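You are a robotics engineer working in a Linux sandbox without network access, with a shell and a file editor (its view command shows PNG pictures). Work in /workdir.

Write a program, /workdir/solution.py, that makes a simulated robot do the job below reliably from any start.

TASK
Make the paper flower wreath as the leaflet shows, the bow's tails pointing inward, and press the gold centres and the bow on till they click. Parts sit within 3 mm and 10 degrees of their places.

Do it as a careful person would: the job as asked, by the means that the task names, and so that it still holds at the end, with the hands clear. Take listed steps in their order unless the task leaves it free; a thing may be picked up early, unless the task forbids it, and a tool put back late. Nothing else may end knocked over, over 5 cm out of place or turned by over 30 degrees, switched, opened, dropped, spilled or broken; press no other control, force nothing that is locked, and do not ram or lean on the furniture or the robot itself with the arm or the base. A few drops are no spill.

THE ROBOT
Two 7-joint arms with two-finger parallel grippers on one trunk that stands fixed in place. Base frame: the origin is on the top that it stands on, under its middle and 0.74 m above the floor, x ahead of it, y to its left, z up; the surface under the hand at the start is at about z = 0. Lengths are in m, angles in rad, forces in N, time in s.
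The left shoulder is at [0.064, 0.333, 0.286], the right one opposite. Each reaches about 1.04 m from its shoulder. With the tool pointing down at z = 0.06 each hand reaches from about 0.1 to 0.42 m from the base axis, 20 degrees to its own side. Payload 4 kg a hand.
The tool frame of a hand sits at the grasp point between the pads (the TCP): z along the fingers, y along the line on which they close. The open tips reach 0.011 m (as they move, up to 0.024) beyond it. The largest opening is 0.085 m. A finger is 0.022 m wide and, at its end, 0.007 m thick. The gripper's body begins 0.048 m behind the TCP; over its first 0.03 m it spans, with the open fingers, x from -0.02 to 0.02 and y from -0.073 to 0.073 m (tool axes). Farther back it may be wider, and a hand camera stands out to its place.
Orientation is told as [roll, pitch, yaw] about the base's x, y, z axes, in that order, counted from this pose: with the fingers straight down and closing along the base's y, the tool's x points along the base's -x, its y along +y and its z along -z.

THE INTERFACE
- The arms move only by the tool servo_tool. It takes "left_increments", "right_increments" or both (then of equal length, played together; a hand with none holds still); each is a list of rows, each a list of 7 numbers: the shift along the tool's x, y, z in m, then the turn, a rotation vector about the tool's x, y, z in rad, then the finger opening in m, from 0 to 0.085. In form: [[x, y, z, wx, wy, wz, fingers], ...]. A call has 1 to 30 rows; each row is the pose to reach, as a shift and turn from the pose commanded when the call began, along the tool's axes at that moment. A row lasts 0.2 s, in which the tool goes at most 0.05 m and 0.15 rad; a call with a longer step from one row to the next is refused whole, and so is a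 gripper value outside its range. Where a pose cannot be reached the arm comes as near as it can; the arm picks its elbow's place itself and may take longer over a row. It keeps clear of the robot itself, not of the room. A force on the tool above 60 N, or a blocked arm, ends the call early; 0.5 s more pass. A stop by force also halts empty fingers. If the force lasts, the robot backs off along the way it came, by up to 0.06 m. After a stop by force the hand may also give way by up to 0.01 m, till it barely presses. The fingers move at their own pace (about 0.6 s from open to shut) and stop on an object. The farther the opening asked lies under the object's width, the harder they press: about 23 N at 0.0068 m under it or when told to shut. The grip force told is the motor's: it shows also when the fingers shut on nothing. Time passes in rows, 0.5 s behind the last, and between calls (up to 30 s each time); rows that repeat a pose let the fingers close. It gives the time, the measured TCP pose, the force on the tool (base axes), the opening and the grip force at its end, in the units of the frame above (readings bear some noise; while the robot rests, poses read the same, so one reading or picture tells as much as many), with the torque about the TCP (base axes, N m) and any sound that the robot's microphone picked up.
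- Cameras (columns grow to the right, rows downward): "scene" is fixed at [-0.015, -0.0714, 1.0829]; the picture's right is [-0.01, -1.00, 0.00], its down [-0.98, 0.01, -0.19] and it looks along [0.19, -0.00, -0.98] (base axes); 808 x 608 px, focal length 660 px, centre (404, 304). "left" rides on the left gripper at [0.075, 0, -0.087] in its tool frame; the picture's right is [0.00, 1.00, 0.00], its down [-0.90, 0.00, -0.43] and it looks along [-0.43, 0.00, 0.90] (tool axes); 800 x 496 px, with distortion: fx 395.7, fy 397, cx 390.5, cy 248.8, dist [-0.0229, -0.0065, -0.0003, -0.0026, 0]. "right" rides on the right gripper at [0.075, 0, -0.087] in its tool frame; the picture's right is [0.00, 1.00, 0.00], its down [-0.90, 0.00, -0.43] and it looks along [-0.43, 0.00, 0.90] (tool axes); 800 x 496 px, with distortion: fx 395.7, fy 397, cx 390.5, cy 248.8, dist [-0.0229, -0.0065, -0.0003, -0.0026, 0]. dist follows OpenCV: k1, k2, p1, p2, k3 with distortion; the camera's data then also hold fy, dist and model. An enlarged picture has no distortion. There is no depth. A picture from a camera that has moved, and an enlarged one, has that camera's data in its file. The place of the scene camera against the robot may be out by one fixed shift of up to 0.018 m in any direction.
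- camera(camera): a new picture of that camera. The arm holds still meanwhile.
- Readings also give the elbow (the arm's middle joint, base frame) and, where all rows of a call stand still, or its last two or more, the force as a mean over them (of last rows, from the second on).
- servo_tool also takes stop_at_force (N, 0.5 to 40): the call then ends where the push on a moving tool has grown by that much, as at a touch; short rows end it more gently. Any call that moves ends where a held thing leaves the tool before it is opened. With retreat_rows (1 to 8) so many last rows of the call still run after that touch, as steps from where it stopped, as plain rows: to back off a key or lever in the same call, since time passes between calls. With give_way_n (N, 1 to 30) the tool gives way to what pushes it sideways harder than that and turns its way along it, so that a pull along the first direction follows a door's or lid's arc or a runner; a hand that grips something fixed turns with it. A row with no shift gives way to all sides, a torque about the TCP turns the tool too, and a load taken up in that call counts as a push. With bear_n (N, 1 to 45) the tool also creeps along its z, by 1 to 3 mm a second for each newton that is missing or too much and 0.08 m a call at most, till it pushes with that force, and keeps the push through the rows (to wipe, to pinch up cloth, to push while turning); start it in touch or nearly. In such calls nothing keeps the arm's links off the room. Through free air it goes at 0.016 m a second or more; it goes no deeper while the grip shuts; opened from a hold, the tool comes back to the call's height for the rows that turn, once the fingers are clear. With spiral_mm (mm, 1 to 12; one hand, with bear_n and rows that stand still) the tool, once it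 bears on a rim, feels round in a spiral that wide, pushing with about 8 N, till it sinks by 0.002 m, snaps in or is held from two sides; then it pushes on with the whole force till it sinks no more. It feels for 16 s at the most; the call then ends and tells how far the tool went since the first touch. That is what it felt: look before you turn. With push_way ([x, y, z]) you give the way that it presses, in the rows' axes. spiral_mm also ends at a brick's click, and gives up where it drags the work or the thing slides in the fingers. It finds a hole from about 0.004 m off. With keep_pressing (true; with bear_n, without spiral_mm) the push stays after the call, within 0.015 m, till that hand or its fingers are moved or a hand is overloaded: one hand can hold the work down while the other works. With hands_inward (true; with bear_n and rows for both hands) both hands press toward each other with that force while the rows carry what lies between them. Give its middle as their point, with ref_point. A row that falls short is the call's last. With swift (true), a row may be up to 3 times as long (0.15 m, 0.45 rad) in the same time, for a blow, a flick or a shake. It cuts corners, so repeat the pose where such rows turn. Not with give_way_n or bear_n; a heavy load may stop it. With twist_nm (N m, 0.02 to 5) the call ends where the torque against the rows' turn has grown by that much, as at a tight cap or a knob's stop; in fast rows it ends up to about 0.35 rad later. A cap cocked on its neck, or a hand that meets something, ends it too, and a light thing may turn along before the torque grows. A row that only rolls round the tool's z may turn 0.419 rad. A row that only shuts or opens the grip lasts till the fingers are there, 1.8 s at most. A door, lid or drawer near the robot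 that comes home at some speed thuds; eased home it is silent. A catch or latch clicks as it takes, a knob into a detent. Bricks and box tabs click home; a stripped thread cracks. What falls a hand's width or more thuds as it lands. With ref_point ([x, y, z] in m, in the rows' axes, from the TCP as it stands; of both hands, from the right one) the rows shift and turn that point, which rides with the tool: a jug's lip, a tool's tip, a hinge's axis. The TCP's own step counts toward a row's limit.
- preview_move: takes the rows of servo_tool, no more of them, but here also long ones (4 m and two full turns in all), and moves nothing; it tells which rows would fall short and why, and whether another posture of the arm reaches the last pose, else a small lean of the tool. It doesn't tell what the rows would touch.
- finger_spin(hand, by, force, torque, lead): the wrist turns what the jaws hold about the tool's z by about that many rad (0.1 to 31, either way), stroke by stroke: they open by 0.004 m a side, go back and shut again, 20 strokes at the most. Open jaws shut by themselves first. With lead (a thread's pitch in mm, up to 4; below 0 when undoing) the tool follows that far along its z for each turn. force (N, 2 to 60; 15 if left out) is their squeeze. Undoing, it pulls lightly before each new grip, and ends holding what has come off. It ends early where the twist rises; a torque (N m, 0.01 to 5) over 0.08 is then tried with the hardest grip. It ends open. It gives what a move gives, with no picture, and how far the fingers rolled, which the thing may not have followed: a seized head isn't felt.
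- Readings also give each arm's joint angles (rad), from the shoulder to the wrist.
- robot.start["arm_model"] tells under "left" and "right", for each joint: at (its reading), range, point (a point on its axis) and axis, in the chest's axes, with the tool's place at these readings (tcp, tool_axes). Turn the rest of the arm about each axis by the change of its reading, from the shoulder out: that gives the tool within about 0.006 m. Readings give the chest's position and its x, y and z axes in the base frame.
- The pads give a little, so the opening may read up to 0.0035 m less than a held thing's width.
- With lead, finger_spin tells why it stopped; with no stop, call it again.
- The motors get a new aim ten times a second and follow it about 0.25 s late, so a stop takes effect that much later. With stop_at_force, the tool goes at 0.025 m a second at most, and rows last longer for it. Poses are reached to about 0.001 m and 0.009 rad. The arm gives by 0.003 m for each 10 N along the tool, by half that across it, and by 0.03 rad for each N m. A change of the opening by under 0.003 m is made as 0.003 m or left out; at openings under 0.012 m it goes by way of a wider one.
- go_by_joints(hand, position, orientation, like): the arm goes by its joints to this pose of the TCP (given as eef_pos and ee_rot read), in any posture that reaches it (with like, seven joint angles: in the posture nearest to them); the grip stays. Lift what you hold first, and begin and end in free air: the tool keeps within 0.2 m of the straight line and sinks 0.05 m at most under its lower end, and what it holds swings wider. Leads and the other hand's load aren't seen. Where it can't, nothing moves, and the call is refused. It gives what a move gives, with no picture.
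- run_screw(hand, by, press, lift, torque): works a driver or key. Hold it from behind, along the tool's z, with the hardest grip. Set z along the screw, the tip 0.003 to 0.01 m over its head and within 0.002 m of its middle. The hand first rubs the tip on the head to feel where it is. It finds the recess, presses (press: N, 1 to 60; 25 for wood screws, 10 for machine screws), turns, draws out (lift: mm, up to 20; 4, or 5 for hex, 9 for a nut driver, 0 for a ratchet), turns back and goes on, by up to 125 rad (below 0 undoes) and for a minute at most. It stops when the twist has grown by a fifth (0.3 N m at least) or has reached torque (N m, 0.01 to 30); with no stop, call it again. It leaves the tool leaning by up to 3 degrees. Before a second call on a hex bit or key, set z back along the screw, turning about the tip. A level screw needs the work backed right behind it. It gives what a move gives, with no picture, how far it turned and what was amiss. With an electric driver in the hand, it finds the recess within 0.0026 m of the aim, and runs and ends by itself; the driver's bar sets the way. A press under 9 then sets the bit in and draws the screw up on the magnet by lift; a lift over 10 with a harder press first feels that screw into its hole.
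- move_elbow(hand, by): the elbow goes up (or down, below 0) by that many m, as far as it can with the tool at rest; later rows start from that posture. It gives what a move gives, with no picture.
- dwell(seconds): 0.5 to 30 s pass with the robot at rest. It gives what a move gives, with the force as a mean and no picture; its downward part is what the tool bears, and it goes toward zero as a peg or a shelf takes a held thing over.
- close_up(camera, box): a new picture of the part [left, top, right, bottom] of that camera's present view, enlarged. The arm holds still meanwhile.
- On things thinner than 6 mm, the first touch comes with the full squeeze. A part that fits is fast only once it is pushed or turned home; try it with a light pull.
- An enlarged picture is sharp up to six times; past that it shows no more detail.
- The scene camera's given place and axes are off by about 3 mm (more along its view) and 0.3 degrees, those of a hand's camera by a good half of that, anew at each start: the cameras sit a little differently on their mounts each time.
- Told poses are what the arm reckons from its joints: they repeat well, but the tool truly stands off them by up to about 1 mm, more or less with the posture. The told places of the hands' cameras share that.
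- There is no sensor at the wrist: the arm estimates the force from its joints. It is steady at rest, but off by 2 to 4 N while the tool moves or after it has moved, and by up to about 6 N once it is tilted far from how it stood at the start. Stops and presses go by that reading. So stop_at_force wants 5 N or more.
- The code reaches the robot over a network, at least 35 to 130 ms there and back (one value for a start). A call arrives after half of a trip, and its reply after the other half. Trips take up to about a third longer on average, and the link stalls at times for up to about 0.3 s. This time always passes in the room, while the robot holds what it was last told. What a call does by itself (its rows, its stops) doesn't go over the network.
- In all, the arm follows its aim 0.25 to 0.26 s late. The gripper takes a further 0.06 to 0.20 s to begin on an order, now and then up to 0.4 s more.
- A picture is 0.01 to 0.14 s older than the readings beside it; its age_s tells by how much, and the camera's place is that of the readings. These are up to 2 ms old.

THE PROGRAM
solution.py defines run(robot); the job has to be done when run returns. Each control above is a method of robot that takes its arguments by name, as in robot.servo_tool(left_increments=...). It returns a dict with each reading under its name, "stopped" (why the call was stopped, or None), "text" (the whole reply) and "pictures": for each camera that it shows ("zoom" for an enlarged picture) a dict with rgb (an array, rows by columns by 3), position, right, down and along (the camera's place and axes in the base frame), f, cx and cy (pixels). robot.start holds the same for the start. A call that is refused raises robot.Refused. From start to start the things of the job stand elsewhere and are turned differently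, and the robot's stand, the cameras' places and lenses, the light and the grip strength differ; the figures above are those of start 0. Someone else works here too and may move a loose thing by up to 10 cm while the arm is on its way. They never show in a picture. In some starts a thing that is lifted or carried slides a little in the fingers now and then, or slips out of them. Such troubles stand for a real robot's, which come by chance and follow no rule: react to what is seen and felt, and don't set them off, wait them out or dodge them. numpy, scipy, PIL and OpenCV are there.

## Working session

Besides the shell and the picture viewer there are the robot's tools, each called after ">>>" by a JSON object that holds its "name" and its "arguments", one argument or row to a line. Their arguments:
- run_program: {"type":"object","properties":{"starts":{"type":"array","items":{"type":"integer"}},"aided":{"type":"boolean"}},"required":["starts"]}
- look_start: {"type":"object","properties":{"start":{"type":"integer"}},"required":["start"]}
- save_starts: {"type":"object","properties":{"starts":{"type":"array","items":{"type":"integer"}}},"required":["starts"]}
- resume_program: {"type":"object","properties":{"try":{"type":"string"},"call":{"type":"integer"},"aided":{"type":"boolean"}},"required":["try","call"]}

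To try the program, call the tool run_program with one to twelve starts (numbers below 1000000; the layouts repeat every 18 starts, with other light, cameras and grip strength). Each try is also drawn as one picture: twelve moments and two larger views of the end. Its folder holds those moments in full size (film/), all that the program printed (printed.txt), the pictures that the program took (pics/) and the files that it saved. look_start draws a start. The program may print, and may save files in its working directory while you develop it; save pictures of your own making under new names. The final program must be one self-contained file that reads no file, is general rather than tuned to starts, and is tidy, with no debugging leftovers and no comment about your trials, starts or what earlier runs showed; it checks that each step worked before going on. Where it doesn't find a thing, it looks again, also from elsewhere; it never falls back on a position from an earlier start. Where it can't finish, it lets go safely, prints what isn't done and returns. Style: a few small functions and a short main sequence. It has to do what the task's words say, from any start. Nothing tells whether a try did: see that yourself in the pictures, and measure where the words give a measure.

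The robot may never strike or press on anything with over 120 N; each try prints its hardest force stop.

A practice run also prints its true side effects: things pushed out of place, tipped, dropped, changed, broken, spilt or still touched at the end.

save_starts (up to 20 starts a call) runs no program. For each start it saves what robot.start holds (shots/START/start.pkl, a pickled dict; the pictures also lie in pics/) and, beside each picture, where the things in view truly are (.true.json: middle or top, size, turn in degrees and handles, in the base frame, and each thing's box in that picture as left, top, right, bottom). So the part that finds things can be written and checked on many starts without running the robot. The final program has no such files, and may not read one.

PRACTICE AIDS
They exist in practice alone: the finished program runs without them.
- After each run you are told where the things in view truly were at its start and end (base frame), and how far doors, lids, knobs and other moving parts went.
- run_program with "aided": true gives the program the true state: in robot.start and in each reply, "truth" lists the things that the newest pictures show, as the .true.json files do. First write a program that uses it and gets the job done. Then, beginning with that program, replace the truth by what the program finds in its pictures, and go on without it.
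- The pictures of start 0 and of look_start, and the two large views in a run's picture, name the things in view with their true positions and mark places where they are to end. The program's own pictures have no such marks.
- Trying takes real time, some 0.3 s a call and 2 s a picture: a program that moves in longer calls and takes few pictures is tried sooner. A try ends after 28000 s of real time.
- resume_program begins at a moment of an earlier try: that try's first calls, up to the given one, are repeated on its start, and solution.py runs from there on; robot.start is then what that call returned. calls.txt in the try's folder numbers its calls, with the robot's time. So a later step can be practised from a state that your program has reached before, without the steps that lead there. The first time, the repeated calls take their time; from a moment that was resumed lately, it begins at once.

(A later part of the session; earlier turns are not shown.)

```bash
cd /workdir && cat src/c_arm.py src/d_room.py
```

```text
# ---------------------------------------------------------------- the robot's body

FINGERS_DOWN = np.diag([-1.0, 1.0, -1.0, 1.0])
UPPER_ARM, FOREARM, HAND = 0.4208, 0.3143, 0.3095
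WIDE_OPEN, PAD_HALF = 0.085, 0.011
CAMERA = np.array([0.075, 0, -0.087])       # in the tool frame
HOVER = 0.075       # height of the TCP at which the fingers clear everything on the table
MAST = np.array([(0, 0, 0.03, 0.05), (0, 0, 0.075, 0.045), (0.04, 0, 0.11, 0.036),
                 (0, 0, 0.115, 0.04), (-0.07, 0, 0.115, 0.045)]
                + [(0.033 - 0.265 * z, 0, z, 0.027) for z in np.arange(0.16, 1.0, 0.035)])
HAND_SPHERES = 16


def tip_reach(opening):
    """How far the fingertips stand beyond the TCP at this opening."""
    return np.interp(opening, (0, 0.015, 0.03, 0.046, 0.057, 0.066, 0.085),
                     (0.0240, 0.0242, 0.0234, 0.0215, 0.0196, 0.0173, 0.0108))


def at_hover(tool):
    return shifted(tool, z=HOVER - tool[2, 3])


def hand_spheres(opening):
    """Spheres (x, y, z, radius) round the hand in the tool frame; the fingers come first."""
    tip, half = tip_reach(opening), opening / 2
    paired = ((0, half + 0.004, tip - 0.01, 0.013), (0, half + 0.009, tip - 0.035, 0.016),
              (0, 0.03 + 0.6 * half, -0.045, 0.022), (0, 0.035 + 0.3 * half, -0.07, 0.022),
              (0.055, 0.025, -0.162, 0.025))
    return np.array([(x, side * y, z, r) for x, y, z, r in paired for side in (1, -1)]
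                    + [(0.08, 0, -0.097, 0.022), (0, 0, -0.09, 0.042), (0, 0, -0.13, 0.042),
                       (0, 0, -0.175, 0.043), (0, 0, -0.22, 0.04), (0, 0, -0.265, 0.04)])


def gap(a, b):
    """The least distance between the spheres a (..., n, 4) and the spheres b (m, 4)."""
    squares = ((a[..., :3] ** 2).sum(-1)[..., None] + (b[:, :3] ** 2).sum(-1)
               - 2 * a[..., :3] @ b[:, :3].T)
    return (np.sqrt(np.maximum(squares, 0)) - a[..., 3:] - b[:, 3]).min((-1, -2))


class Chain:
    """The kinematics of one arm, for many postures at once."""

    def __init__(self, start, side):
        model, chest = start["arm_model"][side], np.array(start["chest position"])
        self.zero, self.limits = np.array(model["at"]), np.array(model["range"])
        self.points = np.array(model["point"]) + chest
        self.axes = np.array(model["axis"]) / length(model["axis"])[:, None]
        self.tcp, self.tool_axes = np.array(model["tcp"]) + chest, np.array(model["tool_axes"]).T
        self.shoulder = np.array([*self.points[0, :2], self.points[1, 2]])
        self.column = np.array([(*self.shoulder[:2], z, 0.048) for z in np.arange(0.03, 0.3, 0.042)])

    def forward(self, joints):
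        """The joints' points and axes and the tool's poses."""
        turn, shift = np.tile(np.eye(3), (len(joints), 1, 1)), np.zeros((len(joints), 3))
        points, axes = [], []
        for point, axis, angles in zip(self.points, self.axes, (joints - self.zero).T):
            points.append(turn @ point + shift)
            axes.append(turn @ axis)
            turn = turn @ Rotation.from_rotvec(angles[:, None] * axis).as_matrix()
            shift = points[-1] - turn @ point
        tools = np.tile(np.eye(4), (len(joints), 1, 1))
        tools[:, :3, :3], tools[:, :3, 3] = turn @ self.tool_axes, turn @ self.tcp + shift
        return np.stack(points, 1), np.stack(axes, 1), tools

    def upright(self, tools):
        """Postures near the tool poses with the elbow straight over the line to the wrist."""
        wrist = tools[:, :3, 3] - HAND * tools[:, :3, 2] - self.shoulder
        span = np.clip(length(wrist), 0.2, 0.73)
        joints = np.zeros((len(tools), 7))
        joints[:, 0] = np.arctan2(wrist[:, 1], wrist[:, 0]) * np.sign(self.axes[0, 2])
        joints[:, 1] = (np.arctan2(length(wrist[:, :2]), wrist[:, 2])
                        - np.arccos((UPPER_ARM ** 2 + span ** 2 - FOREARM ** 2) / (2 * UPPER_ARM * span)))
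        joints[:, 3] = np.arccos((span ** 2 - UPPER_ARM ** 2 - FOREARM ** 2) / (2 * UPPER_ARM * FOREARM))
        joints[:, 5] = np.pi - joints[:, 1] - joints[:, 3]
        _, axes, reached = self.forward(joints)
        have, want = reached[:, :3, 0], tools[:, :3, 0]
        joints[:, 6] = np.arctan2((np.cross(have, want) * axes[:, 6]).sum(1), (have * want).sum(1))
        return joints

    def round_about(self, places, rolls, degrees):
        """Upright postures every so many degrees round the shoulder, at places (radius, height)."""
        tools = [pose((*self.shoulder[:2], height), bearing * DEG) @ pose((radius, 0, 0)) @ FINGERS_DOWN
                 for (radius, height), bearing in product(places, range(-120, 121, degrees))]
        return np.array([(*joints[:6], roll) for joints in self.upright(np.array(tools)) for roll in rolls])

    def inverse(self, tools, seeds):
        """Postures for the tool poses that keep the seeds' third joint, and which are usable."""
        joints, free = seeds.copy(), [0, 1, 3, 4, 5, 6]
        for _ in range(16):
            points, axes, reached = self.forward(joints)
            turn = Rotation.from_matrix(tools[:, :3, :3] @ reached[:, :3, :3].transpose(0, 2, 1))
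            error = np.hstack([tools[:, :3, 3] - reached[:, :3, 3], 0.3 * turn.as_rotvec()])
            levers = reached[:, None, :3, 3] - points
            jacobian = np.concatenate([np.cross(axes, levers), 0.3 * axes], 2)[:, free]
            step = np.linalg.solve(jacobian @ jacobian.transpose(0, 2, 1) + 1e-5 * np.eye(6),
                                   jacobian @ error[..., None])[..., 0]
            joints[:, free] += step / np.maximum(1, np.abs(step).max(1, keepdims=True) / 0.5)
        joints = wrap(joints)
        spare = np.minimum(joints - self.limits[:, 0] - (0.2, 0.1, 0.2, 0.3, 0.2, 0.1, 0.2),
                           self.limits[:, 1] - joints - (0.2, 0.1, 0.2, 0.04, 0.2, 0.1, 0.2))
        return joints, (length(error) < 1 * MM) & (spare > 0).all(1)

    def spheres(self, joints, opening):
        """Spheres round the moving links, from the fingers to the shoulder."""
        points, axes, tools = self.forward(joints)
        hand = hand_spheres(opening)
        middles = [tools[:, :3, :3] @ sphere[:3] + tools[:, :3, 3] for sphere in hand]
        radii = list(hand[:, 3])
        for joint, above, wide, radius in ((5, 3, 0.022, 0.044), (3, 1, 0.026, 0.053), (1, None, 0.026, 0.053)):
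            middles += [points[:, joint] + side * wide * axes[:, joint] for side in (1, -1)]
            radii += [radius] * 2
            if above is not None:
                shares = np.arange(1, 7) / 7
                middles += [points[:, joint] + s * (points[:, above] - points[:, joint]) for s in shares]
                radii += [radius - 0.002] * 6
        middles = np.stack(middles, 1)
        return np.concatenate([middles, np.broadcast_to(np.array(radii)[:, None], (*middles.shape[:2], 1))], 2)


class Arm:
    """One arm with its hand and camera: its latest readings, its aim and what it holds."""

    def __init__(self, robot, side):
        self.robot, self.side, self.chain = robot, side, Chain(robot.start, side)
        self.load, self.opening, self.heard = None, WIDE_OPEN, ""
        self.read(robot.start)
        self.aim = self.first_tool = self.tool
        self.first_picture = Picture.of(robot.start["pictures"][side])
        self.camera_shift = camera_shift(self.first_picture, self.tool)

    def read(self, reply):
        self.tool = pose(reply[f"{self.side}_eef_pos"])
        self.tool[:3, :3] = Rotation.from_euler("xyz", reply[f"{self.side}_ee_rot"]).as_matrix()
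        self.tool = self.tool @ FINGERS_DOWN
        self.joints = np.array(reply[f"{self.side}_joint angles"])
        self.width = reply[f"{self.side}_grip_width"]
        self.force = np.array(reply[f"{self.side}_contact_force"])
        self.heard += str(reply.get("heard") or "")

    def arrive(self, reply, aim):
        """Takes in the reply to a move; tells whether the move ran to its end."""
        self.read(reply)
        self.aim = self.tool if reply["stopped"] else aim
        if self.load and self.width < self.load.grip.width - 2.5 * MM:
            self.load = None
            raise Setback("the part left the fingers")
        return not reply["stopped"]

    def spheres(self):
        spheres = [*self.chain.spheres(self.joints[None], self.width)[0], *self.chain.column]
        if self.load:
            spheres.append((*(self.tool @ self.load.hold)[:3, 3], self.load.part.shape.radius + 0.008))
        return np.array(spheres)

    def swing(self, joints):
        """Goes to a posture along the straight line in the joints."""
        tool = self.chain.forward(joints[None])[2][0]
        angles = Rotation.from_matrix((tool @ FINGERS_DOWN)[:3, :3]).as_euler("xyz")
        reply = self.robot.go_by_joints(hand=self.side, position=tool[:3, 3].tolist(),
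                                        orientation=angles.tolist(), like=joints.tolist())
        if not self.arrive(reply, tool):
            raise Setback(f"the {self.side} arm was stopped on its way")

    def move(self, target, step=0.02, **options):
        """Moves the tool straight to a pose nearby, by at most step in a row, and lets it settle."""
        change = np.linalg.inv(self.aim) @ target
        shift = np.r_[change[:3, 3], Rotation.from_matrix(change[:3, :3]).as_rotvec()]
        count = int(np.clip(np.ceil(max(length(shift[:3]) / step, length(shift[3:]) / 0.1)), 1, 28))
        rows = [[*(shift * min(1, k / count)).tolist(), float(self.opening)] for k in range(1, count + 3)]
        return self.arrive(self.robot.servo_tool(**{f"{self.side}_increments": rows}, **options), target)

    def set_fingers(self, opening):
        if opening != self.opening:
            self.opening = opening
            self.move(self.aim)

    def rise(self):
        if self.tool[2, 3] < HOVER - 2 * MM:
            self.move(at_hover(self.aim), 0.01)

    def look(self, point=None, half=None):
        """A picture from the hand; with a point, an enlarged one of what lies within half of it."""
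        if point is None:
            data = self.robot.camera(camera=self.side)["pictures"][self.side]
            if self.camera_shift is None and self.width > WIDE_OPEN - 0.5 * MM:
                self.camera_shift = camera_shift(Picture.of(data), self.tool)
        else:
            box = self.first_picture.box(apply(self.first_tool @ np.linalg.inv(self.tool), point), half)
            data = self.robot.close_up(camera=self.side, box=box)["pictures"]["zoom"]
        return Picture.of(data, 0 if self.camera_shift is None else self.tool[:3, :3] @ self.camera_shift)


# ---------------------------------------------------------------- moving through the room

@dataclass(eq=False)
class Way:
    """Postures of an arm: the first is reached through free air, the others by short moves."""
    cost: float
    arm: Arm
    joints: np.ndarray
    opening: float
    choice: object


class Room:
    """Keeps the arms clear of leaflet, walls, robot and table. One works while the other rests."""

    def __init__(self, arms, leaflet):
        self.arms, self.leaflet = arms, leaflet
        self.sides, self.refused, self.rests = (np.inf, -np.inf), [], {}
        for arm in arms:
            self.widen(arm.chain.shoulder, 0.11)
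            for *middle, radius in arm.spheres():
                self.widen(middle, radius + 0.005)
        for arm in arms:
            other = self.other(arm).chain
            postures = arm.chain.round_about([(0.3, 0.42)], (0, 1.6, -1.6), 5)
            clear = np.minimum(self.clearance(arm, postures, WIDE_OPEN, other.column).min(1), 0.025)
            apart = np.minimum(length(arm.chain.forward(postures)[2][:, :3, 3] - other.shoulder), 0.72)
            self.rests[arm] = postures[np.argmax(20 * clear + apart - 0.01 * np.abs(postures[:, 6]))]

    def other(self, arm):
        return self.arms[arm is self.arms[0]]

    def widen(self, point, margin):
        """Walls may stand at the sides, so the arms stay near where something is known to be."""
        lateral = apply(np.linalg.inv(self.leaflet), point)[1]
        self.sides = min(self.sides[0], lateral - margin), max(self.sides[1], lateral + margin)

    def free(self, points):
        """The distances of points from the leaflet and from the walls."""
        x, y, z = np.moveaxis(apply(np.linalg.inv(self.leaflet), points), -1, 0)
        off_sheet = np.maximum(z * np.cos(LEAFLET_SLOPE) - x * np.sin(LEAFLET_SLOPE),
                               z - LEAFLET_SHEET * np.sin(LEAFLET_SLOPE))
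        leaflet = np.hypot(np.maximum(off_sheet, 0), np.maximum(np.abs(y) - LEAFLET_HALF, 0))
        walls = np.minimum.reduce([LEAFLET_DEPTH - x, y - self.sides[0], self.sides[1] - y])
        return np.stack([leaflet - 0.01, walls])

    def clearance(self, arm, joints, opening, others):
        """For each posture, the room left to leaflet, walls, robot and, lastly, the table."""
        spheres = arm.chain.spheres(joints, opening)[:, :-2]        # the shoulder stays in its place
        robot = np.minimum(gap(spheres, np.concatenate([MAST, others])),
                           gap(spheres[:, :HAND_SPHERES], arm.chain.column))
        return np.stack([*(self.free(spheres[..., :3]) - spheres[..., 3]).min(-1), robot - 0.008,
                         3 * ((spheres[..., 2] - spheres[..., 3]).min(1) - 0.038)], 1)

    def ways(self, arm, opening, options):
        """The options (cost, tool poses, choice) that the arm can follow, with their full cost."""
        other = self.other(arm)
        others = np.concatenate([other.chain.spheres(self.rests[other][None], WIDE_OPEN)[0],
                                 other.chain.column])
        costs, runs, choices = zip(*options)
        tools = np.reshape(runs, (-1, 4, 4))
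        seeds, shape, ways = arm.chain.upright(tools), np.shape(runs)[:2], []
        for swivel in (0, -0.6, 0.6):
            seeds[:, 2] = swivel
            joints, usable = arm.chain.inverse(tools, seeds)
            clear = np.zeros(len(tools))
            clear[usable] = self.clearance(arm, joints[usable], opening, others)[:, :3].min(1)
            joints, clear = joints.reshape(*shape, 7), clear.reshape(shape).min(1)
            cost = (np.array(costs) + 40 * np.maximum(0.04 - clear, 0) + abs(swivel)
                    + 0.3 * np.abs(joints[:, 0] - arm.joints).max(1)
                    + np.maximum(0.8 - joints[:, :, 3].min(1), 0))
            for refused in self.refused:
                cost += 3 * (np.abs(joints[:, 0] - refused).max(1) < 0.3)
            good = (clear > 0) & (np.ptp(joints, axis=1).max(1) < 1)
            ways += [Way(cost[k], arm, joints[k], opening, choices[k]) for k in np.flatnonzero(good)]
        return ways

    def route(self, arm, goal):
        """The shortest chain of postures to goal with clear straight lines between them, or None."""
        others = self.other(arm).spheres()
        places = (0.28, 0.11), (0.4, 0.11), (0.52, 0.11), (0.65, 0.11), (0.27, 0.22), (0.3, 0.42)
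        stops = arm.chain.round_about(places, (arm.joints[6], goal[6]), 15)
        stops = stops[self.clearance(arm, stops, arm.opening, others).min(1) > 0.015]
        nodes = np.vstack([arm.joints, goal, stops])
        needed = np.minimum(self.clearance(arm, nodes, arm.opening, others), 0.022) - 0.005
        steps = length((nodes[:, None] - nodes) * (1, 1, 1, 1, 0.5, 0.5, 0.3)) + 0.2
        queue, reached, checks = [(0, 0, [0])], set(), 0
        while queue and checks < 1500:
            _, cost, path = heapq.heappop(queue)
            if path[-1] in reached:
                continue
            checks += 1
            ends = nodes[[path[-2:][0], path[-1]]]
            line = np.linspace(*ends, 2 + int(np.abs(np.diff(ends, axis=0) * (25, 25, 25, 25, 15, 15, 8)).max()))
            if (self.clearance(arm, line, arm.opening, others) < needed[path[-2:]].min(0)).any():
                continue
            if path[-1] == 1:
                return nodes[path]
            reached.add(path[-1])
            for k in set(range(len(nodes))) - reached:
                total = cost + steps[path[-1], k]
                heapq.heappush(queue, (total + 1.5 * (steps[k, 1] - 0.2), total, path + [k]))
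        return None

    def travel(self, arm, goal):
        """Takes the arm through free air to a posture; tells whether there was a route."""
        path = self.route(arm, goal)
        if path is None:
            return False
        try:
            for a, b in zip(path[:-1], path[1:]):
                for joints in np.linspace(a, b, 2 + int(np.abs(b - a)[:6].max() / 1.1))[1:]:
                    arm.swing(joints)
        except arm.robot.Refused as refusal:
            self.refused.append(goal)
            raise Setback(f"the {arm.side} arm refused a move: {refusal}") from refusal
        return True

    def rest(self, arm):
        return np.abs(arm.joints - self.rests[arm]).max() < 0.15 or self.travel(arm, self.rests[arm])

    def go(self, ways):
        """Takes an arm to the beginning of the best way that can be reached, and gives that way."""
        for way in sorted(ways, key=lambda way: way.cost)[:6]:
            arm, other = way.arm, self.other(way.arm)
            if self.rest(other) or (self.rest(arm) and self.rest(other)):
                if not arm.load:
                    arm.set_fingers(way.opening)
                if self.travel(arm, way.joints[0]):
                    return way
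        raise Setback("no arm can get there")
```

```bash
cd /workdir && cat src/e_table.py src/f_job.py dev.py
```

```text
# ---------------------------------------------------------------- what lies on the table

@dataclass(eq=False)
class Part:
    kind: str
    colour: str
    frame: np.ndarray

    @property
    def shape(self):
        return SHAPES[self.kind]

    @property
    def place(self):
        return self.frame[:3, 3]


@dataclass(eq=False)
class Load:
    part: Part
    grip: Grip
    hold: np.ndarray        # the part's pose in the tool frame


def gauge(arm, shape, guess, reach=0.006, turn=15 * DEG):
    """The pose of a part near guess, from an enlarged picture of the hand's camera, or None."""
    picture = arm.look(guess[:3, 3] + (0, 0, 0.005), shape.radius + reach + 0.002)
    frame, score = rough_pose(picture, shape, guess, reach, turn)
    if shape.marks is None:
        return frame if score > 0.55 else None
    frame, share = exact_pose(picture, shape, frame)
    return frame if share > 0.75 else None


class Table:
    """Where the ring and the loose parts were last seen, and how to look for them."""

    def __init__(self, robot, room):
        self.robot, self.room = robot, room
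        self.parts, self.ring = [], None
        self.seen = np.zeros(TABLE.shape[:2], bool)
        self.scene_shift = np.zeros(3)

    def survey(self, picture):
        spheres = np.concatenate([MAST, *(arm.spheres() for arm in self.room.arms)])
        return top_view(picture, self.room.leaflet, spheres)

    def scene(self):
        return Picture.of(self.robot.camera(camera="scene")["pictures"]["scene"], self.scene_shift)

    def note(self, picture):
        """Enters the loose parts that a picture shows; gives the cells that it shows well."""
        masks, shown = self.survey(picture)
        masks["green"] &= np.abs(length(TABLE[..., :2] - self.ring[:2, 3]) - PEG_CIRCLE) > 0.029
        for kind, colour, place in find_blobs(masks, shown):
            if (length(place - self.ring[:3, 3]) > REGION
                    or min(length((place - peg_tip(self.ring, peg))[:2]) for peg in FLOWERS) < 0.02):
                continue
            near = [part for part in self.parts if length((part.place - place)[:2]) < 0.018]
            same = [part for part in near if (part.kind, part.colour) == (kind, colour)]
            part = same[0] if same else Part(kind, colour, pose(place))
            if length((part.place - place)[:2]) > 0.008:
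                part.frame = pose(place, yaw_of(part.frame))
            self.parts = [other for other in self.parts if other not in near] + [part]
        self.seen |= shown
        return cv2.erode(shown.astype(np.uint8), np.ones((25, 25))) > 0

    def view(self, point, arms):
        """Takes one of the arms to where its camera overlooks a point, and gives that arm."""
        options = [(2 * abs(lean) + 10 * abs(back - 0.235),
                    [pose(point, yaw) @ pose(tilt=(0, lean)) @ FINGERS_DOWN @ pose((0, 0, -back))], None)
                   for yaw, lean, back in product(np.arange(0, 360, 30) * DEG, (0, -0.35, 0.35), (0.235, 0.17))]
        return self.room.go([way for arm in arms for way in self.room.ways(arm, arm.opening, options)]).arm

    def explore(self, middle, arms, inspect):
        """Overlooks the table piece by piece, from middle outward, and yields after each picture."""
        weight = np.exp(-(length(TABLE - middle) / 0.3) ** 2) * (self.room.free(TABLE).min(0) > 0)
        for _ in range(16):
            gain = cv2.blur(weight, (75, 75)) * (weight > 0)
            point = TABLE[np.unravel_index(gain.argmax(), gain.shape)]
            weight = weight * (length(TABLE - point) > 0.05)
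            try:
                arm = self.view(point, arms)
            except Setback:
                weight = weight * (length(TABLE - point) > 0.12)
                continue
            weight = weight * ~inspect(arm.look())
            yield

    def locate_ring(self, arms):
        """Measures the ring from above, after looking where it roughly is."""
        best = [(0.0, np.array([0.3, 0, 0]) if self.ring is None else self.ring[:3, 3])]

        def inspect(picture):
            masks, shown = self.survey(picture)
            best.append(find_ring(masks)[::-1])
            return shown

        inspect(self.scene())
        from_scene = best[-1]
        search = self.explore(best[0][1], arms, inspect)
        for _ in range(20):
            share, middle = best[-1] if len(best) > 2 or best[-1][0] > 0.3 else (1, best[0][1])
            if share > 0.3:
                arm = self.view(middle, arms)
                picture = arm.look()
                inspect(picture)
                share, middle = best[-1]
                ring, score = ring_pose(arm.look(middle, 0.11), middle) if share > 0.3 else (None, 0)
                if score > 0.5:
                    self.ring = ring
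                    if from_scene[0] > 0.55 and length(ring[:3, 3] - from_scene[1]) < 0.04:
                        self.scene_shift += ring[:3, 3] - from_scene[1]
                    self.note(picture)
                    return
            if next(search, True):
                break
        raise Setback("the ring is not to be seen")

    def find(self, kind, colour, near):
        """The loose part of this kind that lies closest to near; searches if none is known."""
        def known():
            parts = [part for part in self.parts if (part.kind, part.colour) == (kind, colour)]
            return min(parts, key=lambda part: length(part.place - near), default=None)

        if not known():
            self.note(self.scene())
        search = self.explore(near, self.room.arms, self.note)
        while not known():
            if next(search, True):
                raise Setback("it is nowhere to be seen")
        return known()

    def measure(self, arm, part):
        """Looks at a part from just above; forgets it if it isn't there."""
        picture = arm.look()
        self.note(picture)
        frame, _ = rough_pose(picture, part.shape, part.frame, 0.012, part.shape.period / 2, 0.5 * MM)
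        frame = gauge(arm, part.shape, frame, 0.003, 3 * DEG) if part in self.parts else None
        if frame is None:
            self.parts = [other for other in self.parts if other is not part]
            raise Setback("it is not where it was seen")
        part.frame = frame if tilt_of(frame) > 4 * DEG else pose(frame[:3, 3], yaw_of(frame))

    def space(self, points, apart_from=None):
        """The level distance of points from the ring and the loose parts."""
        distance = np.abs(length(points[..., :2] - self.ring[:2, 3]) - PEG_CIRCLE) - (RING_OUTER - PEG_CIRCLE)
        for part in self.parts:
            if part is not apart_from:
                distance = np.minimum(distance, length((points - part.place)[..., :2]) - part.shape.radius)
        return distance


# ---------------------------------------------------------------- handling a part

PLAY = 0.010        # by which the fingers stand wider than a part that they are about to take


def grasp_pose(grip, yaw, lean=0.0):
    """The tool's pose in the part's frame; a leaning hand takes it near the pads' lower corners."""
    edge = np.clip(0.02 * lean, -0.006, 0.006)
    height = max(grip.height, 0.0016 + (PAD_HALF - abs(edge)) * abs(np.sin(lean)))
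    return (pose((0, 0, height), yaw) @ pose(tilt=(0, lean)) @ FINGERS_DOWN
            @ pose((edge, 0, -tip_reach(grip.width))))


def mounting_ways(table, arm, shape, grip, hold, peg):
    """Ways to the peg for a part so held: beside it, where the camera sees it; over it; down."""
    options = []
    for yaw in yaw_of(table.ring) + shape.yaw + np.arange(0, 2 * np.pi - 0.01, shape.period):
        seated = pose((*peg_tip(table.ring, peg)[:2], shape.seat), yaw) @ np.linalg.inv(hold)
        options.append((0, [at_hover(seated @ pose((-0.045, 0, 0))), at_hover(seated), seated], yaw))
    return table.room.ways(arm, grip.width + PLAY, options)


def grasping_ways(table, arm, part, peg):
    """Ways to take a part; those that can go on to its peg are much preferred."""
    ways = []
    for rank, grip in enumerate(part.shape.grips):
        pads = np.array([(x, side * (grip.width + PLAY + 0.01) / 2, tip_reach(grip.width))
                         for x in (-0.006, 0.006) for side in (1, -1)])
        options, onward = [], {}
        for yaw in np.array(grip.yaws) * DEG:
            key = round(np.cos(yaw * 2 * np.pi / part.shape.period), 3), round(np.sin(yaw * 2 * np.pi / part.shape.period), 3)
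            if grip.mounts and key not in onward:
                hold = np.linalg.inv(grasp_pose(grip, yaw))
                onward[key] = [way.cost for way in mounting_ways(table, arm, part.shape, grip, hold, peg)]
            for lean in LEANS if not grip.mounts or part.shape.clicks else LEANS[:1]:
                grasp = grasp_pose(grip, yaw, lean)
                tool = part.frame @ grasp
                direct = bool(lean == 0 and onward.get(key))
                crowding = np.clip(0.014 - table.space(apply(tool, pads), part).min(), 0, 0.014)
                cost = 0.5 * rank + 300 * crowding + 4 * abs(lean) + (min(*onward[key], 3) / 2 if direct else 4)
                options.append((cost, [at_hover(tool), tool], (grip, grasp, direct)))
        ways += table.room.ways(arm, grip.width + PLAY, options)
    return ways


LEANS = np.array([0, 6, -6, 12, -12, 18, -18, 24, -24, 30, -30]) * DEG


def approach(table, part, peg):
    """Takes a hand over a part, again and again till the part lies as it was planned for."""
    table.room.widen(part.place, 0.1)
    for _ in range(4):
        way = table.room.go([way for arm in table.room.arms for way in grasping_ways(table, arm, part, peg)])
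        planned = part.frame
        table.measure(way.arm, part)
        change = np.linalg.inv(planned) @ part.frame
        if length(change[:3, 3]) < 0.005 and max(abs(yaw_of(change)), tilt_of(change)) < 6 * DEG:
            return way.arm, *way.choice
    raise Setback("it does not stay in its place")


def pick_up(table, arm, part, grip, grasp):
    tool = part.frame @ grasp
    arm.move(shifted(tool, z=0.02))
    if not arm.move(tool, 0.003, stop_at_force=8):
        raise Setback("the fingers met something")
    arm.set_fingers(grip.width - (0.008 if part.shape.clicks else 0.0035))
    if abs(arm.width - grip.width) > 0.0025:
        arm.set_fingers(grip.width + PLAY)
        raise Setback("the fingers did not close on it")
    table.parts.remove(part)
    arm.load = Load(part, grip, np.linalg.inv(arm.tool) @ part.frame)
    arm.rise()


def regauge(arm):
    """Measures how the part sits in the fingers now; gives how far it has slid."""
    frame = gauge(arm, arm.load.part.shape, arm.tool @ arm.load.hold)
    if frame is None:
        raise Setback("it sits askew in the fingers")
    before, arm.load.hold = arm.load.hold, np.linalg.inv(arm.tool) @ frame
    return length(before[:3, 3] - arm.load.hold[:3, 3])


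def let_go(arm):
    width, arm.load = arm.load.grip.width, None
    arm.set_fingers(width + 0.008)
    arm.rise()


def set_down(table, arm, peg):
    """Lays the held part on a free spot from which it can well be taken to its peg."""
    part, grip, hold = arm.load.part, arm.load.grip, arm.load.hold
    spots = TABLE[::10, ::10][table.seen[::10, ::10]] * (1, 1, 0)
    space = np.minimum(table.space(spots), table.room.free(spots).min(0) - 0.03) - part.shape.radius
    first = part.shape.grips[0]
    upright = np.linalg.inv(grasp_pose(first, first.yaws[0] * DEG))
    takers = [taker for taker in table.room.arms if mounting_ways(table, taker, part.shape, first, upright, peg)]
    awkward = np.min([np.maximum(np.abs(length((spots - taker.chain.shoulder)[:, :2]) - 0.45) - 0.13, 0)
                      for taker in takers or table.room.arms], axis=0)
    costs = (40 * awkward + 40 * np.maximum(0.05 - space, 0) + 40 * np.maximum(0.2 - length(spots), 0)
             + 3 * length(spots - arm.tool[:3, 3]) + 1000 * (space < 0.015))
    options = []
    for k, yaw in product(np.argsort(costs)[:60], np.arange(0, 360, 30) * DEG):
        tool = pose(spots[k], yaw) @ np.linalg.inv(hold)
        options.append((costs[k], [at_hover(tool), tool], pose(spots[k], yaw)))
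    part.frame = table.room.go(table.room.ways(arm, grip.width + PLAY, options)).choice
    tool = part.frame @ np.linalg.inv(hold)
    arm.move(shifted(tool, z=0.015))
    arm.move(tool, 0.002, stop_at_force=6)
    table.parts.append(part)
    let_go(arm)


def sight_peg(table, arm, peg):
    """Carries the part beside its peg and measures that; gives its tip and the part's yaw on it."""
    load = arm.load
    for _ in range(3):
        yaw = table.room.go(mounting_ways(table, arm, load.part.shape, load.grip, load.hold, peg)).choice
        expected = peg_tip(table.ring, peg)
        tip = find_peg(arm.look(expected, 0.012), expected, 0.006)
        if tip is not None:
            table.ring = shifted(table.ring, *(tip - expected))
            return tip, yaw
        table.locate_ring([arm])
    raise Setback("its peg is not to be seen")


def thread(arm, tip, yaw):
    """Lowers the held part over the peg; tells whether the peg went into its hole."""
    shape = arm.load.part.shape

    def tool_at(height):
        return pose((*tip[:2], height), yaw) @ np.linalg.inv(arm.load.hold)

    arm.move(at_hover(tool_at(0)))
    arm.move(tool_at(tip[2] + 0.005), 0.008)
    regauge(arm)
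    arm.move(tool_at(tip[2] + 0.0015), 0.002)
    tips = apply(tool_at(0), (0, 0, tip_reach(arm.width)))[2]
    lowest = min(max(shape.seat + (0.002 if shape.clicks else 0.001), shape.floor - tips), tip[2] - 0.004)
    arm.move(tool_at(lowest), 0.001, stop_at_force=8)
    regauge(arm)
    frame = arm.tool @ arm.load.hold
    return frame[2, 3] < tip[2] - 0.0025 and length(frame[:2, 3] - tip[:2]) < 0.003


def press(arm):
    """Pushes straight down, harder step by step; tells whether it clicked."""
    start, arm.heard = arm.aim, ""
    for depth in np.arange(0.002, 0.03, 0.002):
        arm.move(shifted(start, z=-depth), 0.001)
        if "snap" in arm.heard or arm.force[2] > 35:
            break
    arm.move(shifted(arm.aim, z=arm.tool[2, 3] - arm.aim[2, 3]), 0.004)
    return "snap" in arm.heard


def put_on(table, arm, peg):
    part = arm.load.part
    for _ in range(3):
        tip, yaw = sight_peg(table, arm, peg)
        regauge(arm)
        if thread(arm, tip, yaw) and (not part.shape.clicks or press(arm)):
            break
        arm.rise()
    else:
        raise Setback("it does not go on its peg")
    let_go(arm)
    wanted = pose((*tip[:2], part.shape.seat), yaw)
    frame = gauge(arm, part.shape, wanted)
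    if not part.shape.clicks:
        if frame is None:
            raise Setback("it is not on its peg")
        error = np.linalg.inv(wanted) @ frame
        if length(error[:3, 3]) > 0.003 or max(abs(yaw_of(error)), tilt_of(error)) > 8 * DEG:
            part.frame = frame
            table.parts.append(part)
            raise Setback("it sits badly on its peg")


def free_hands(table, peg):
    """Lifts the hands off the work and lays down what they hold."""
    for arm in table.room.arms:
        arm.rise()
        if arm.load:
            set_down(table, arm, peg)


def mount(table, kind, colour, peg):
    """Gets one part onto its peg, by way of a better spot if need be; tells whether it is on."""
    near = peg_tip(table.ring, peg)
    for _ in range(10):
        try:
            free_hands(table, peg)
            part = table.find(kind, colour, near)
            near = part.place
            arm, grip, grasp, direct = approach(table, part, peg)
            pick_up(table, arm, part, grip, grasp)
            if direct:
                put_on(table, arm, peg)
                return True
            set_down(table, arm, peg)
            near = part.place
        except Setback as reason:
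            print(f"{colour} {kind}: {reason}")
    return False


def run(robot):
    arms = [Arm(robot, "left"), Arm(robot, "right")]
    scene = Picture.of(robot.start["pictures"]["scene"])
    leaflet, _ = find_leaflet([scene, *(arm.first_picture for arm in arms)])
    table = Table(robot, Room(arms, leaflet))
    table.locate_ring(arms)
    table.note(table.scene())
    for k, step in enumerate(STEPS):
        if not mount(table, *step):
            print("Not done:", STEPS[k:])
            return
    print("The wreath is done.")


# ---- development overlay
np.set_printoptions(precision=3,suppress=True,linewidth=220)
import time as _time, builtins as _b
_N=[0];_C=[0];_T=[0.0];_F=[]
def log(*a):
    if not _F: _F.append(open('log.txt','w'))
    _b.print(*a,file=_F[0],flush=True)
def print(*a):
    log('!!',*a); _b.print(f'[{_C[0]}]',*[str(x)[:200] for x in a])
def fmt(T): return None if T is None else f"({T[0,3]*1e3:.1f},{T[1,3]*1e3:.1f},{T[2,3]*1e3:.1f}) yaw {yaw_of(T)/DEG:.1f} tilt {tilt_of(T)/DEG:.1f}"
def draw(name,picture,lines,point,half,step):
    v=picture.around(point,half,step); im=np.clip(np.exp(v.log)-8,0,255).astype(np.uint8)[...,::-1].copy()
    for a in v.project(lines[:,0]): cv2.circle(im,tuple(np.round(a*16).astype(int).tolist()),14,(0,255,255),-1,cv2.LINE_AA,4)
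    cv2.putText(im,f'{_C[0]} {name}',(3,14),0,0.5,(255,255,0)); cv2.imwrite(f'd{_C[0]:04d}_{name}.jpg',im)
class _Spy:
    def __init__(s,r): s.r=r; s.start=r.start; s.Refused=r.Refused
    def __getattr__(s,name):
        def f(**k):
            _C[0]+=1
            try: r=getattr(s.r,name)(**k)
            except s.r.Refused as e: log(_C[0],name,'REFUSED',e,k); raise
            side=k.get('hand') or ('left' if 'left_increments' in k else 'right' if 'right_increments' in k else None)
            if side:
                p=np.array(r[side+'_eef_pos'])*1e3; a=np.array(r[side+'_ee_rot'])/DEG
                extra={k:v for k,v in r.items() if not k.startswith(('left','right','chest')) and k not in ('text','pictures','time_s','arm_model','truth') and v is not None}
                log(f"  {_C[0]} t{r['time_s']:.0f} {name[:2]} {side[0]} {p.round(1)} {a.round(1)} w {r[side+'_grip_width']*1e3:.1f} g {r[side+'_grasp_force']} F {r[side+'_contact_force']} q {np.array(r[side+'_joint angles']).round(2)} {extra or ''}")
            else: log(f"  {_C[0]} {name} {k}")
            return r
        return f
_run=run
def run(robot): _run(_Spy(robot))
_ex,_ro,_pg,_rp,_fl=exact_pose,rough_pose,find_peg,ring_pose,find_leaflet
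def exact_pose(p,s,g):
    f,sh=_ex(p,s,g); log('    exact',fmt(f),round(sh,2)); draw('exact',p,apply(f,s.marks),g[:3,3],s.radius+0.008,(s.radius+0.008)/160); return f,sh
def rough_pose(p,s,g,*a):
    f,sc=_ro(p,s,g,*a); log('    rough',fmt(g),'->',fmt(f),round(float(sc),2))
    if s.marks is None: draw('gold',p,centre_outline(p,f),g[:3,3],0.016,0.1*MM)
    return f,sc
def find_peg(p,g,r):
    t=_pg(p,g,r); log('    peg',g*1e3,None if t is None else t*1e3); draw('peg',p,edges(circle(1*MM,0,10))+(g if t is None else t),g,0.012,0.075*MM); return t
def ring_pose(p,m):
    f,sc=_rp(p,m); log('    ring',fmt(f),sc); draw('ring',p,np.concatenate([edges(circle(4*MM,0,8))+peg_tip(f,k) for k in PEGS]),m,0.11,0.4*MM); return f,sc
def find_leaflet(p):
    f,sc=_fl(p); log('leaflet',fmt(f),sc); return f,sc
_mount=mount
def mount(table,*a):
    log('=== STEP',a,[f'{p.colour[:2]}{p.kind[:2]}{p.place[0]*1e3:.0f},{p.place[1]*1e3:.0f}' for p in table.parts]); return _mount(table,*a)
_go=Room.go
def _go2(s,ways):
    w=_go(s,ways); c=s.clearance(w.arm,w.joints,w.opening,s.other(w.arm).spheres())[:,:3].min(0)
    log(f'    way {w.arm.side} cost {w.cost:.1f} clear {c*1e3}',(f'width {w.choice[0].width} direct {w.choice[2]}' if isinstance(w.choice,tuple) else '')); return w
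Room.go=_go2
_rg=regauge
def regauge(arm):
    d=_rg(arm); log(f'    slid {d*1e3:.1f} hold',fmt(FINGERS_DOWN@arm.load.hold)); return d
_tv=top_view
def top_view(picture,leaflet,spheres):
    import pickle
    m,shown=_tv(picture,leaflet,spheres)
    with open(f'tv{_C[0]:04d}.pkl','wb') as f: pickle.dump((picture.position,leaflet,spheres),f)
    return m,shown
```

View /workdir/start0/pics/000_scene.png

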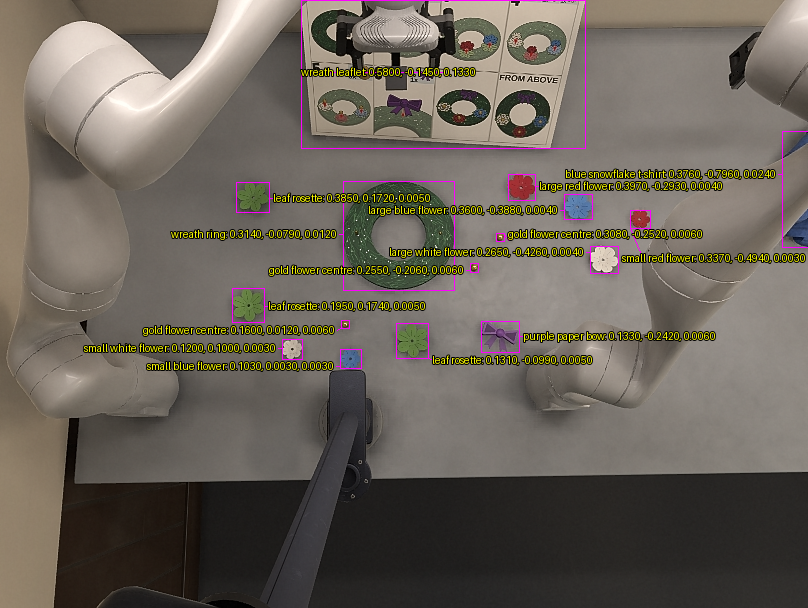

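```bash
cd /workdir && cat util.py lay.py t_plan.py t_dbg2.py t_top.py t_det.py; ls runs; ls runs/* | head -60; nproc; free -g
```

```text
import cv2,numpy as np,json,pickle
def sheet(fs,out,cols=2,scale=1):
    ims=[cv2.imread(f) if isinstance(f,str) else f for f in fs]
    if scale!=1: ims=[cv2.resize(i,None,fx=scale,fy=scale,interpolation=cv2.INTER_AREA) for i in ims]
    H=max(i.shape[0] for i in ims);W=max(i.shape[1] for i in ims)
    ims=[cv2.copyMakeBorder(i,0,H-i.shape[0],0,W-i.shape[1],0) for i in ims]
    while len(ims)%cols: ims.append(ims[0]*0)
    cv2.imwrite(out,np.vstack([np.hstack(ims[i:i+cols]) for i in range(0,len(ims),cols)]))
def load(path):
    path=path.replace('.png','').replace('.json','')
    c=json.load(open(path+'.json'))
    for k in ('position','right','down','along','dist'):
        if k in c: c[k]=np.array(c[k],float)
    c['rgb']=cv2.imread(path+'.png')[...,::-1].copy()
    return c
def start(i): return pickle.load(open(f'/workdir/shots/{i}/start.pkl','rb'))
def truth(i):
    T={}
    for c in ('scene','left','right'):
        for t in json.load(open(f'/workdir/shots/{i}/pics/000_{c}.true.json'))['things']:
            T[(t['name'],tuple(t['centre']))]=t
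    return list(T.values())
from t_vis import *
ims=[]
for i in range(18):
    s=start(i);T=truth(i)
    im=np.full((300,420,3),235,np.uint8)
    def px(p): return (int(210-p[1]*280),int(250-p[0]*280))
    for k in ('left','right'):
        c=Chain(s,k);cv2.circle(im,px(c.shoulder),13,(90,90,90),-1)
        cv2.circle(im,px(c.shoulder),70,(190,190,190),1);cv2.circle(im,px(c.shoulder),200,(190,190,190),1)
        cv2.drawMarker(im,px(s[k+'_eef_pos']),(0,0,0),0,8)
    cv2.circle(im,px((0,0)),14,(40,40,40),-1)
    n=0
    for t in T:
        p=t['centre']
        if t['name'] in NM:
            n+=1
            sh,c=NM[t['name']];col={'green':(0,160,0),'gold':(0,190,220),'purple':(160,0,160),'red':(0,0,220),'blue':(220,100,0),'white':(150,150,150)}[c]
            cv2.circle(im,px(p),max(3,int(SHAPES[sh].radius*280)),col,-1)
            if sh=='bow':
                y=np.radians(t['yaw']-90);cv2.line(im,px(p),px(np.array(p[:2])+0.06*np.array([np.cos(y),np.sin(y)])),col,1)
        elif 'ring' in t['name']:
            cv2.circle(im,px(p),20,(0,80,0),13);y=np.radians(t['yaw']+90)
        elif 'leaflet' in t['name']:
            y=np.radians(t['yaw']+90);F=pose([*p[:2],0],y)
            cv2.polylines(im,[np.array([px(q) for q in apply(F,[[-.0965,-.21,0],[-.0965,.21,0],[.0965,.21,0],[.0965,-.21,0]])])],True,(0,0,0))
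        else:
            cv2.circle(im,px(p),int(max(t.get('size',[0.2])[:2])*140),(0,120,255),1);cv2.putText(im,t['name'][:14],px(p),0,0.3,(0,0,0))
    cv2.putText(im,f'{i} n={n}',(5,15),0,0.5,(0,0,0));cv2.rectangle(im,(0,0),(419,299),0)
    ims.append(im)
sheet(ims,'v/lay.png',4)
import sys,time,io,contextlib
from util import *
exec(open('core.py').read())
np.set_printoptions(precision=3,suppress=True,linewidth=200)
NM={'leaf rosette':('leaf','green'),'gold flower centre':('centre','gold'),'purple paper bow':('bow','purple')}
for a in ('large','small'):
    for c in FLOWERS: NM[f'{a} {c} flower']=(a,c)
class Fake:
    class Refused(Exception): pass
    def __init__(s,i):
        s.start=start(i); s.r={k:v for k,v in s.start.items() if k not in('pictures',)}; s.ch={k:Chain(s.start,k) for k in('left','right')}; s.n=0; s.t=0; s.log=[]
    def set(s,side,q):
        T=s.ch[side].forward(q[None])[2][0]; s.r[side+'_joint angles']=q; s.r[side+'_eef_pos']=T[:3,3]; s.r[side+'_ee_rot']=Rotation.from_matrix((T@FINGERS_DOWN)[:3,:3]).as_euler('xyz'); return dict(s.r,heard='snap')
    def go_by_joints(s,hand,position,orientation,like):
        s.n+=1; s.t+=0.7+np.abs(np.array(like)-s.r[hand+'_joint angles']).max()/0.3; return s.set(hand,np.array(like))
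    def servo_tool(s,stop_at_force=None,**k):
        (name,rows),=k.items(); side=name.split('_')[0]; q=np.array(s.r[side+'_joint angles']); T=s.ch[side].forward(q[None])[2][0]
        D=pose(rows[-1][:3]); D[:3,:3]=Rotation.from_rotvec(rows[-1][3:6]).as_matrix()
        q2,ok=s.ch[side].inverse((T@D)[None],q[None]); s.t+=0.5+0.2*len(rows)
        if not ok[0]: s.log.append(f'servo limit {side} {q2[0]}')
        s.r[side+'_grip_width']=max(rows[-1][6],s.held.get(side,0)); return s.set(side,q2[0])
    held={}
def sim(i,seed=None,verbose=False):
    global gauge,find_peg
    rb=Fake(i); T=truth(i); arms=[Arm(rb,'left'),Arm(rb,'right')]
    t=[t for t in T if 'leaflet' in t['name']][0];y=np.radians(t['yaw']+90);foot=np.array(t['centre'][:2])-0.0965*np.array([np.cos(y),np.sin(y)])
    tb=Table(rb,Room(arms,pose((*foot,0),y))); r=[t for t in T if 'ring' in t['name']][0]
    tb.ring=pose((*r['centre'][:2],0),r['yaw']*DEG); tb.seen[:]=length(TABLE-tb.ring[:3,3])<0.45
    for t in T:
        if t['name'] in NM:
            F=pose((*t['centre'][:2],0),t['yaw']*DEG)
            if 'bow' in t['name']: F=F@pose((0,0.008,0))
            tb.parts.append(Part(*NM[t['name']],F))
    if seed is not None:
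        g=np.random.default_rng(seed)
        for p in tb.parts:
            for _ in range(20):
                q=p.place+[*g.uniform(-.07,.07,2),0]
                if tb.space(q,p)>p.shape.radius+0.01 and length(q-tb.ring[:3,3])>0.1 and tb.room.free(q).min()>0.03 and min(length((q-a.chain.shoulder)[:2]) for a in arms)>0.09 and length(q)>0.1: p.frame=pose(q,g.uniform(0,7)); break
    tb.measure=lambda a,p:None; Arm.look=lambda *a:None
    gauge=lambda arm,shape,guess,*a:guess
    find_peg=lambda p,g,r:g
    out=[]
    _go=tb.room.go
    def go(ways):
        w=_go(ways); cc=tb.room.clearance(w.arm,w.joints,w.opening,tb.room.other(w.arm).spheres())[:,:3].min(0); c=cc.min(); cn='LWR'[cc.argmin()]
        if isinstance(w.choice,tuple):
            rb.held[w.arm.side]=w.choice[0].width; tl=tilt_of(w.arm.tool)/DEG
            out.append(f'{w.arm.side[0]}{"" if w.choice[2] else "*"}'+(f' t{tl:.0f}' if tl>1 else '')+(f' j{w.joints[0,2]:.1f}' if abs(w.joints[0,2])>.1 else '')+(f' {cn}{c*1e3:.0f}' if c<0.015 else '')+(f' ${w.cost:.0f}' if w.cost>7 else ''))
        elif c<0.015: out.append(f'({cn}{c*1e3:.0f})')
        return w
    tb.room.go=go
    out.append(str([tb.room.rests[a][[0,6]].round(1).tolist() for a in arms]));t0=time.time(); tb.view(tb.ring[:3,3],arms); res=[]
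    for st in STEPS:
        if not any((p.kind,p.colour)==st[:2] for p in tb.parts): continue
        out.append('|')
        f=io.StringIO()
        with contextlib.redirect_stdout(f): ok=mount(tb,*st)
        if f.getvalue(): out.append(f'!{set(f.getvalue().splitlines())}'+('' if ok else f' FAILED {[p.place for p in tb.parts if (p.kind,p.colour)==st[:2]]}'))
        if not ok:
            if any(a.load for a in arms):
                out.append('HELD')
                for a in arms: a.load=None
            else: tb.parts.remove(min([p for p in tb.parts if (p.kind,p.colour)==st[:2]],key=lambda p:length(p.place-peg_tip(tb.ring,st[2]))))
    print(i,f'cpu {time.time()-t0:.0f} swings {rb.n} t {rb.t:.0f}',' '.join(out),rb.log[:2] or '',flush=True)
if __name__=='__main__':
    for a in sys.argv[1:]:
        sim(*map(int,a.split(':')))
import t_plan,sys
from t_plan import *
_r=Room.route;_g=Room.go
def route(s,arm,goal):
    t=time.time();p=_r(s,arm,goal)
    if p is None: print('  no route',arm.side,arm.joints,goal,s.clearance(arm,np.array([arm.joints,goal]),arm.opening,s.other(arm).spheres()).ravel(),round(time.time()-t,1),file=sys.stderr)
    return p
def go(s,w):
    if not w: print('  no ways',file=sys.stderr)
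    return _g(s,w)
Room.route=route;Room.go=go
for a in sys.argv[1:]:
    sim(*map(int,a.split(':')))
import sys,re,glob
from util import *
exec(open('core.py').read())
def state(run,call):
    """joints and widths at a call, from the log"""
    s=start(int(run.split('start')[1])%18); st={k:(np.array(s[k+'_joint angles']),0.085) for k in('left','right')}
    for l in open(f'runs/{run}/log.txt'):
        m=re.match(r'  (\d+) t\d+ \w\w (\w) .* w ([\d.]+) g .* q \[([^]]*)\]',l)
        if m and int(m[1])<=call: st['left' if m[2]=='l' else 'right']=(np.array(m[4].split(),float),float(m[3])/1e3)
        m=re.match(r'leaflet \(([-\d.]+),([-\d.]+),.*yaw ([-\d.]+)',l)
        if m: L=pose((float(m[1])/1e3,float(m[2])/1e3,0),float(m[3])*DEG)
    sp=[MAST]
    for k,(q,w) in st.items(): c=Chain(s,k); sp+=[c.spheres(q[None],w)[0],c.column]
    return L,np.concatenate(sp)
def piccalls(run):
    calls=[int(m[1]) for l in open(f'runs/{run}/log.txt') if (m:=re.match(r'  (\d+) (camera|close_up) ',l))]
    fs=sorted(f for f in glob.glob(f'runs/{run}/pics/*.png') if '/000_' not in f); return dict(zip(calls,fs))
def pic(run,call): return Picture.of(load(piccalls(run)[call]))
COL={'green':(0,255,0),'gold':(0,255,255),'purple':(255,0,255),'red':(0,0,255),'blue':(255,128,0),'white':(255,255,255)}
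def show(run,call):
    L,sp=state(run,call); p=pic(run,call); masks,shown=top_view(p,L,sp)
    im=cv2.remap(np.clip(np.exp(p.log)-8,0,255).astype(np.uint8)[...,::-1].copy(),p.project(TABLE).astype(np.float32),None,cv2.INTER_LINEAR)
    im[~shown]//=3
    for k,m in masks.items(): im[m&~(cv2.erode(m.astype('u1'),np.ones((3,3)))>0)]=COL[k]
    for k,c,pl in find_blobs(masks,shown): cv2.circle(im,tuple(int(v) for v in cell_of(pl)[::-1]),22,(0,128,255),1)
    im=im[::-1,::-1][40:,100:700].copy(); cv2.putText(im,f'{run} {call}',(3,14),0,0.5,(255,255,0)); return im
if __name__=='__main__':
    sheet([show(*a.split(':')[:1],int(a.split(':')[1])) for a in sys.argv[1:]],'v/a.png',3)
from t_top import *
from t_plan import NM
import collections
R=collections.defaultdict(list)
def ev(tag,p,L,sp,T,ring):
    masks,shown=top_view(p,L,sp); cam='scene' if p.position[2]>0.9 else 'hand'; got=set()
    for k,c,pl in find_blobs(masks,shown):
        if length(pl[:2]-ring)<0.1 or length(pl[:2]-ring)>0.6: continue
        sh=SHAPES[k]; f,sc=rough_pose(p,sh,pose(pl),0.008,sh.period/2,0.5*MM)
        h=[t for t in T if NM.get(t['name'])==(k,c) and length(pl[:2]-t['centre'][:2])<0.035]
        if h: R[cam,k,c=='white'].append((sc,abs(wrap(yaw_of(f)-h[0]['yaw']*DEG,sh.period))/DEG)); got.add(id(h[0]))
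        else: print('FALSE',tag,k,c,pl[:2],round(float(sc),2))
    return got,shown
for i in range(18):
    s=start(i);T=truth(i);P={k:Picture.of(v) for k,v in s['pictures'].items()}
    t=[t for t in T if 'leaflet' in t['name']][0];y=np.radians(t['yaw']+90);L=pose((*(np.array(t['centre'][:2])-0.0965*np.array([np.cos(y),np.sin(y)])),0),y)
    sp=np.concatenate([MAST]+[x for k in('left','right') for x in (Chain(s,k).spheres(np.array([s[k+'_joint angles']]),0.085)[0],Chain(s,k).column)])
    ring=np.array([t for t in T if 'ring' in t['name']][0]['centre'][:2])
    for k,p in P.items():
        got,shown=ev((i,k),p,L,sp,T,ring); e=cv2.erode(shown.astype('u1'),np.ones((35,35)))
        for t in T:
            if t['name'] in NM and id(t) not in got and e[cell_of(np.array(t['centre']))]: print('MISS',i,k,t['name'],t['centre'])
for run in ('009_start0','009_start6'):
    T=truth(int(run.split('start')[1])); ring=np.array([t for t in T if 'ring' in t['name']][0]['centre'][:2])
    for c,f in piccalls(run).items():
        if 'zoom' not in f: ev((run,c),pic(run,c),*state(run,c),T,ring)
for k,v in sorted(R.items()):
    v=np.array(v); print(k,len(v),'score',np.percentile(v[:,0],[0,5,50]).round(2),'yaw err',np.percentile(v[:,1],[50,90,100]).round())
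002_start1
003_start1
004_start1
005_start1
006_start1
007_start1
008_start1
009_start0
009_start6
runs/002_start1:
pics

runs/003_start1:
calls.txt
film
film.png
pics
printed.txt
solution.py

runs/004_start1:
calls.txt
film
film.png
pics
printed.txt
solution.py

runs/005_start1:
calls.txt
film
film.png
pics
printed.txt
solution.py

runs/006_start1:
calls.txt
film
film.png
pics
printed.txt
solution.py

runs/007_start1:
calls.txt
film
film.png
pics
printed.txt
solution.py

runs/008_start1:
calls.txt
d001_ring.jpg
d002_rough.jpg
d003_exact.jpg
d004_peg.jpg
d005_hand.jpg
d006_hand.jpg
d007_hand.jpg
d008_rough.jpg
d009_exact.jpg
d010_peg.jpg
d011_hand.jpg
d012_hand.jpg
d013_hand.jpg
d014_rough.jpg
d015_exact.jpg
2
               total        used        free      shared  buff/cache   available
Mem:               3           0           3           0           0           3
Swap:              0           0           0
```

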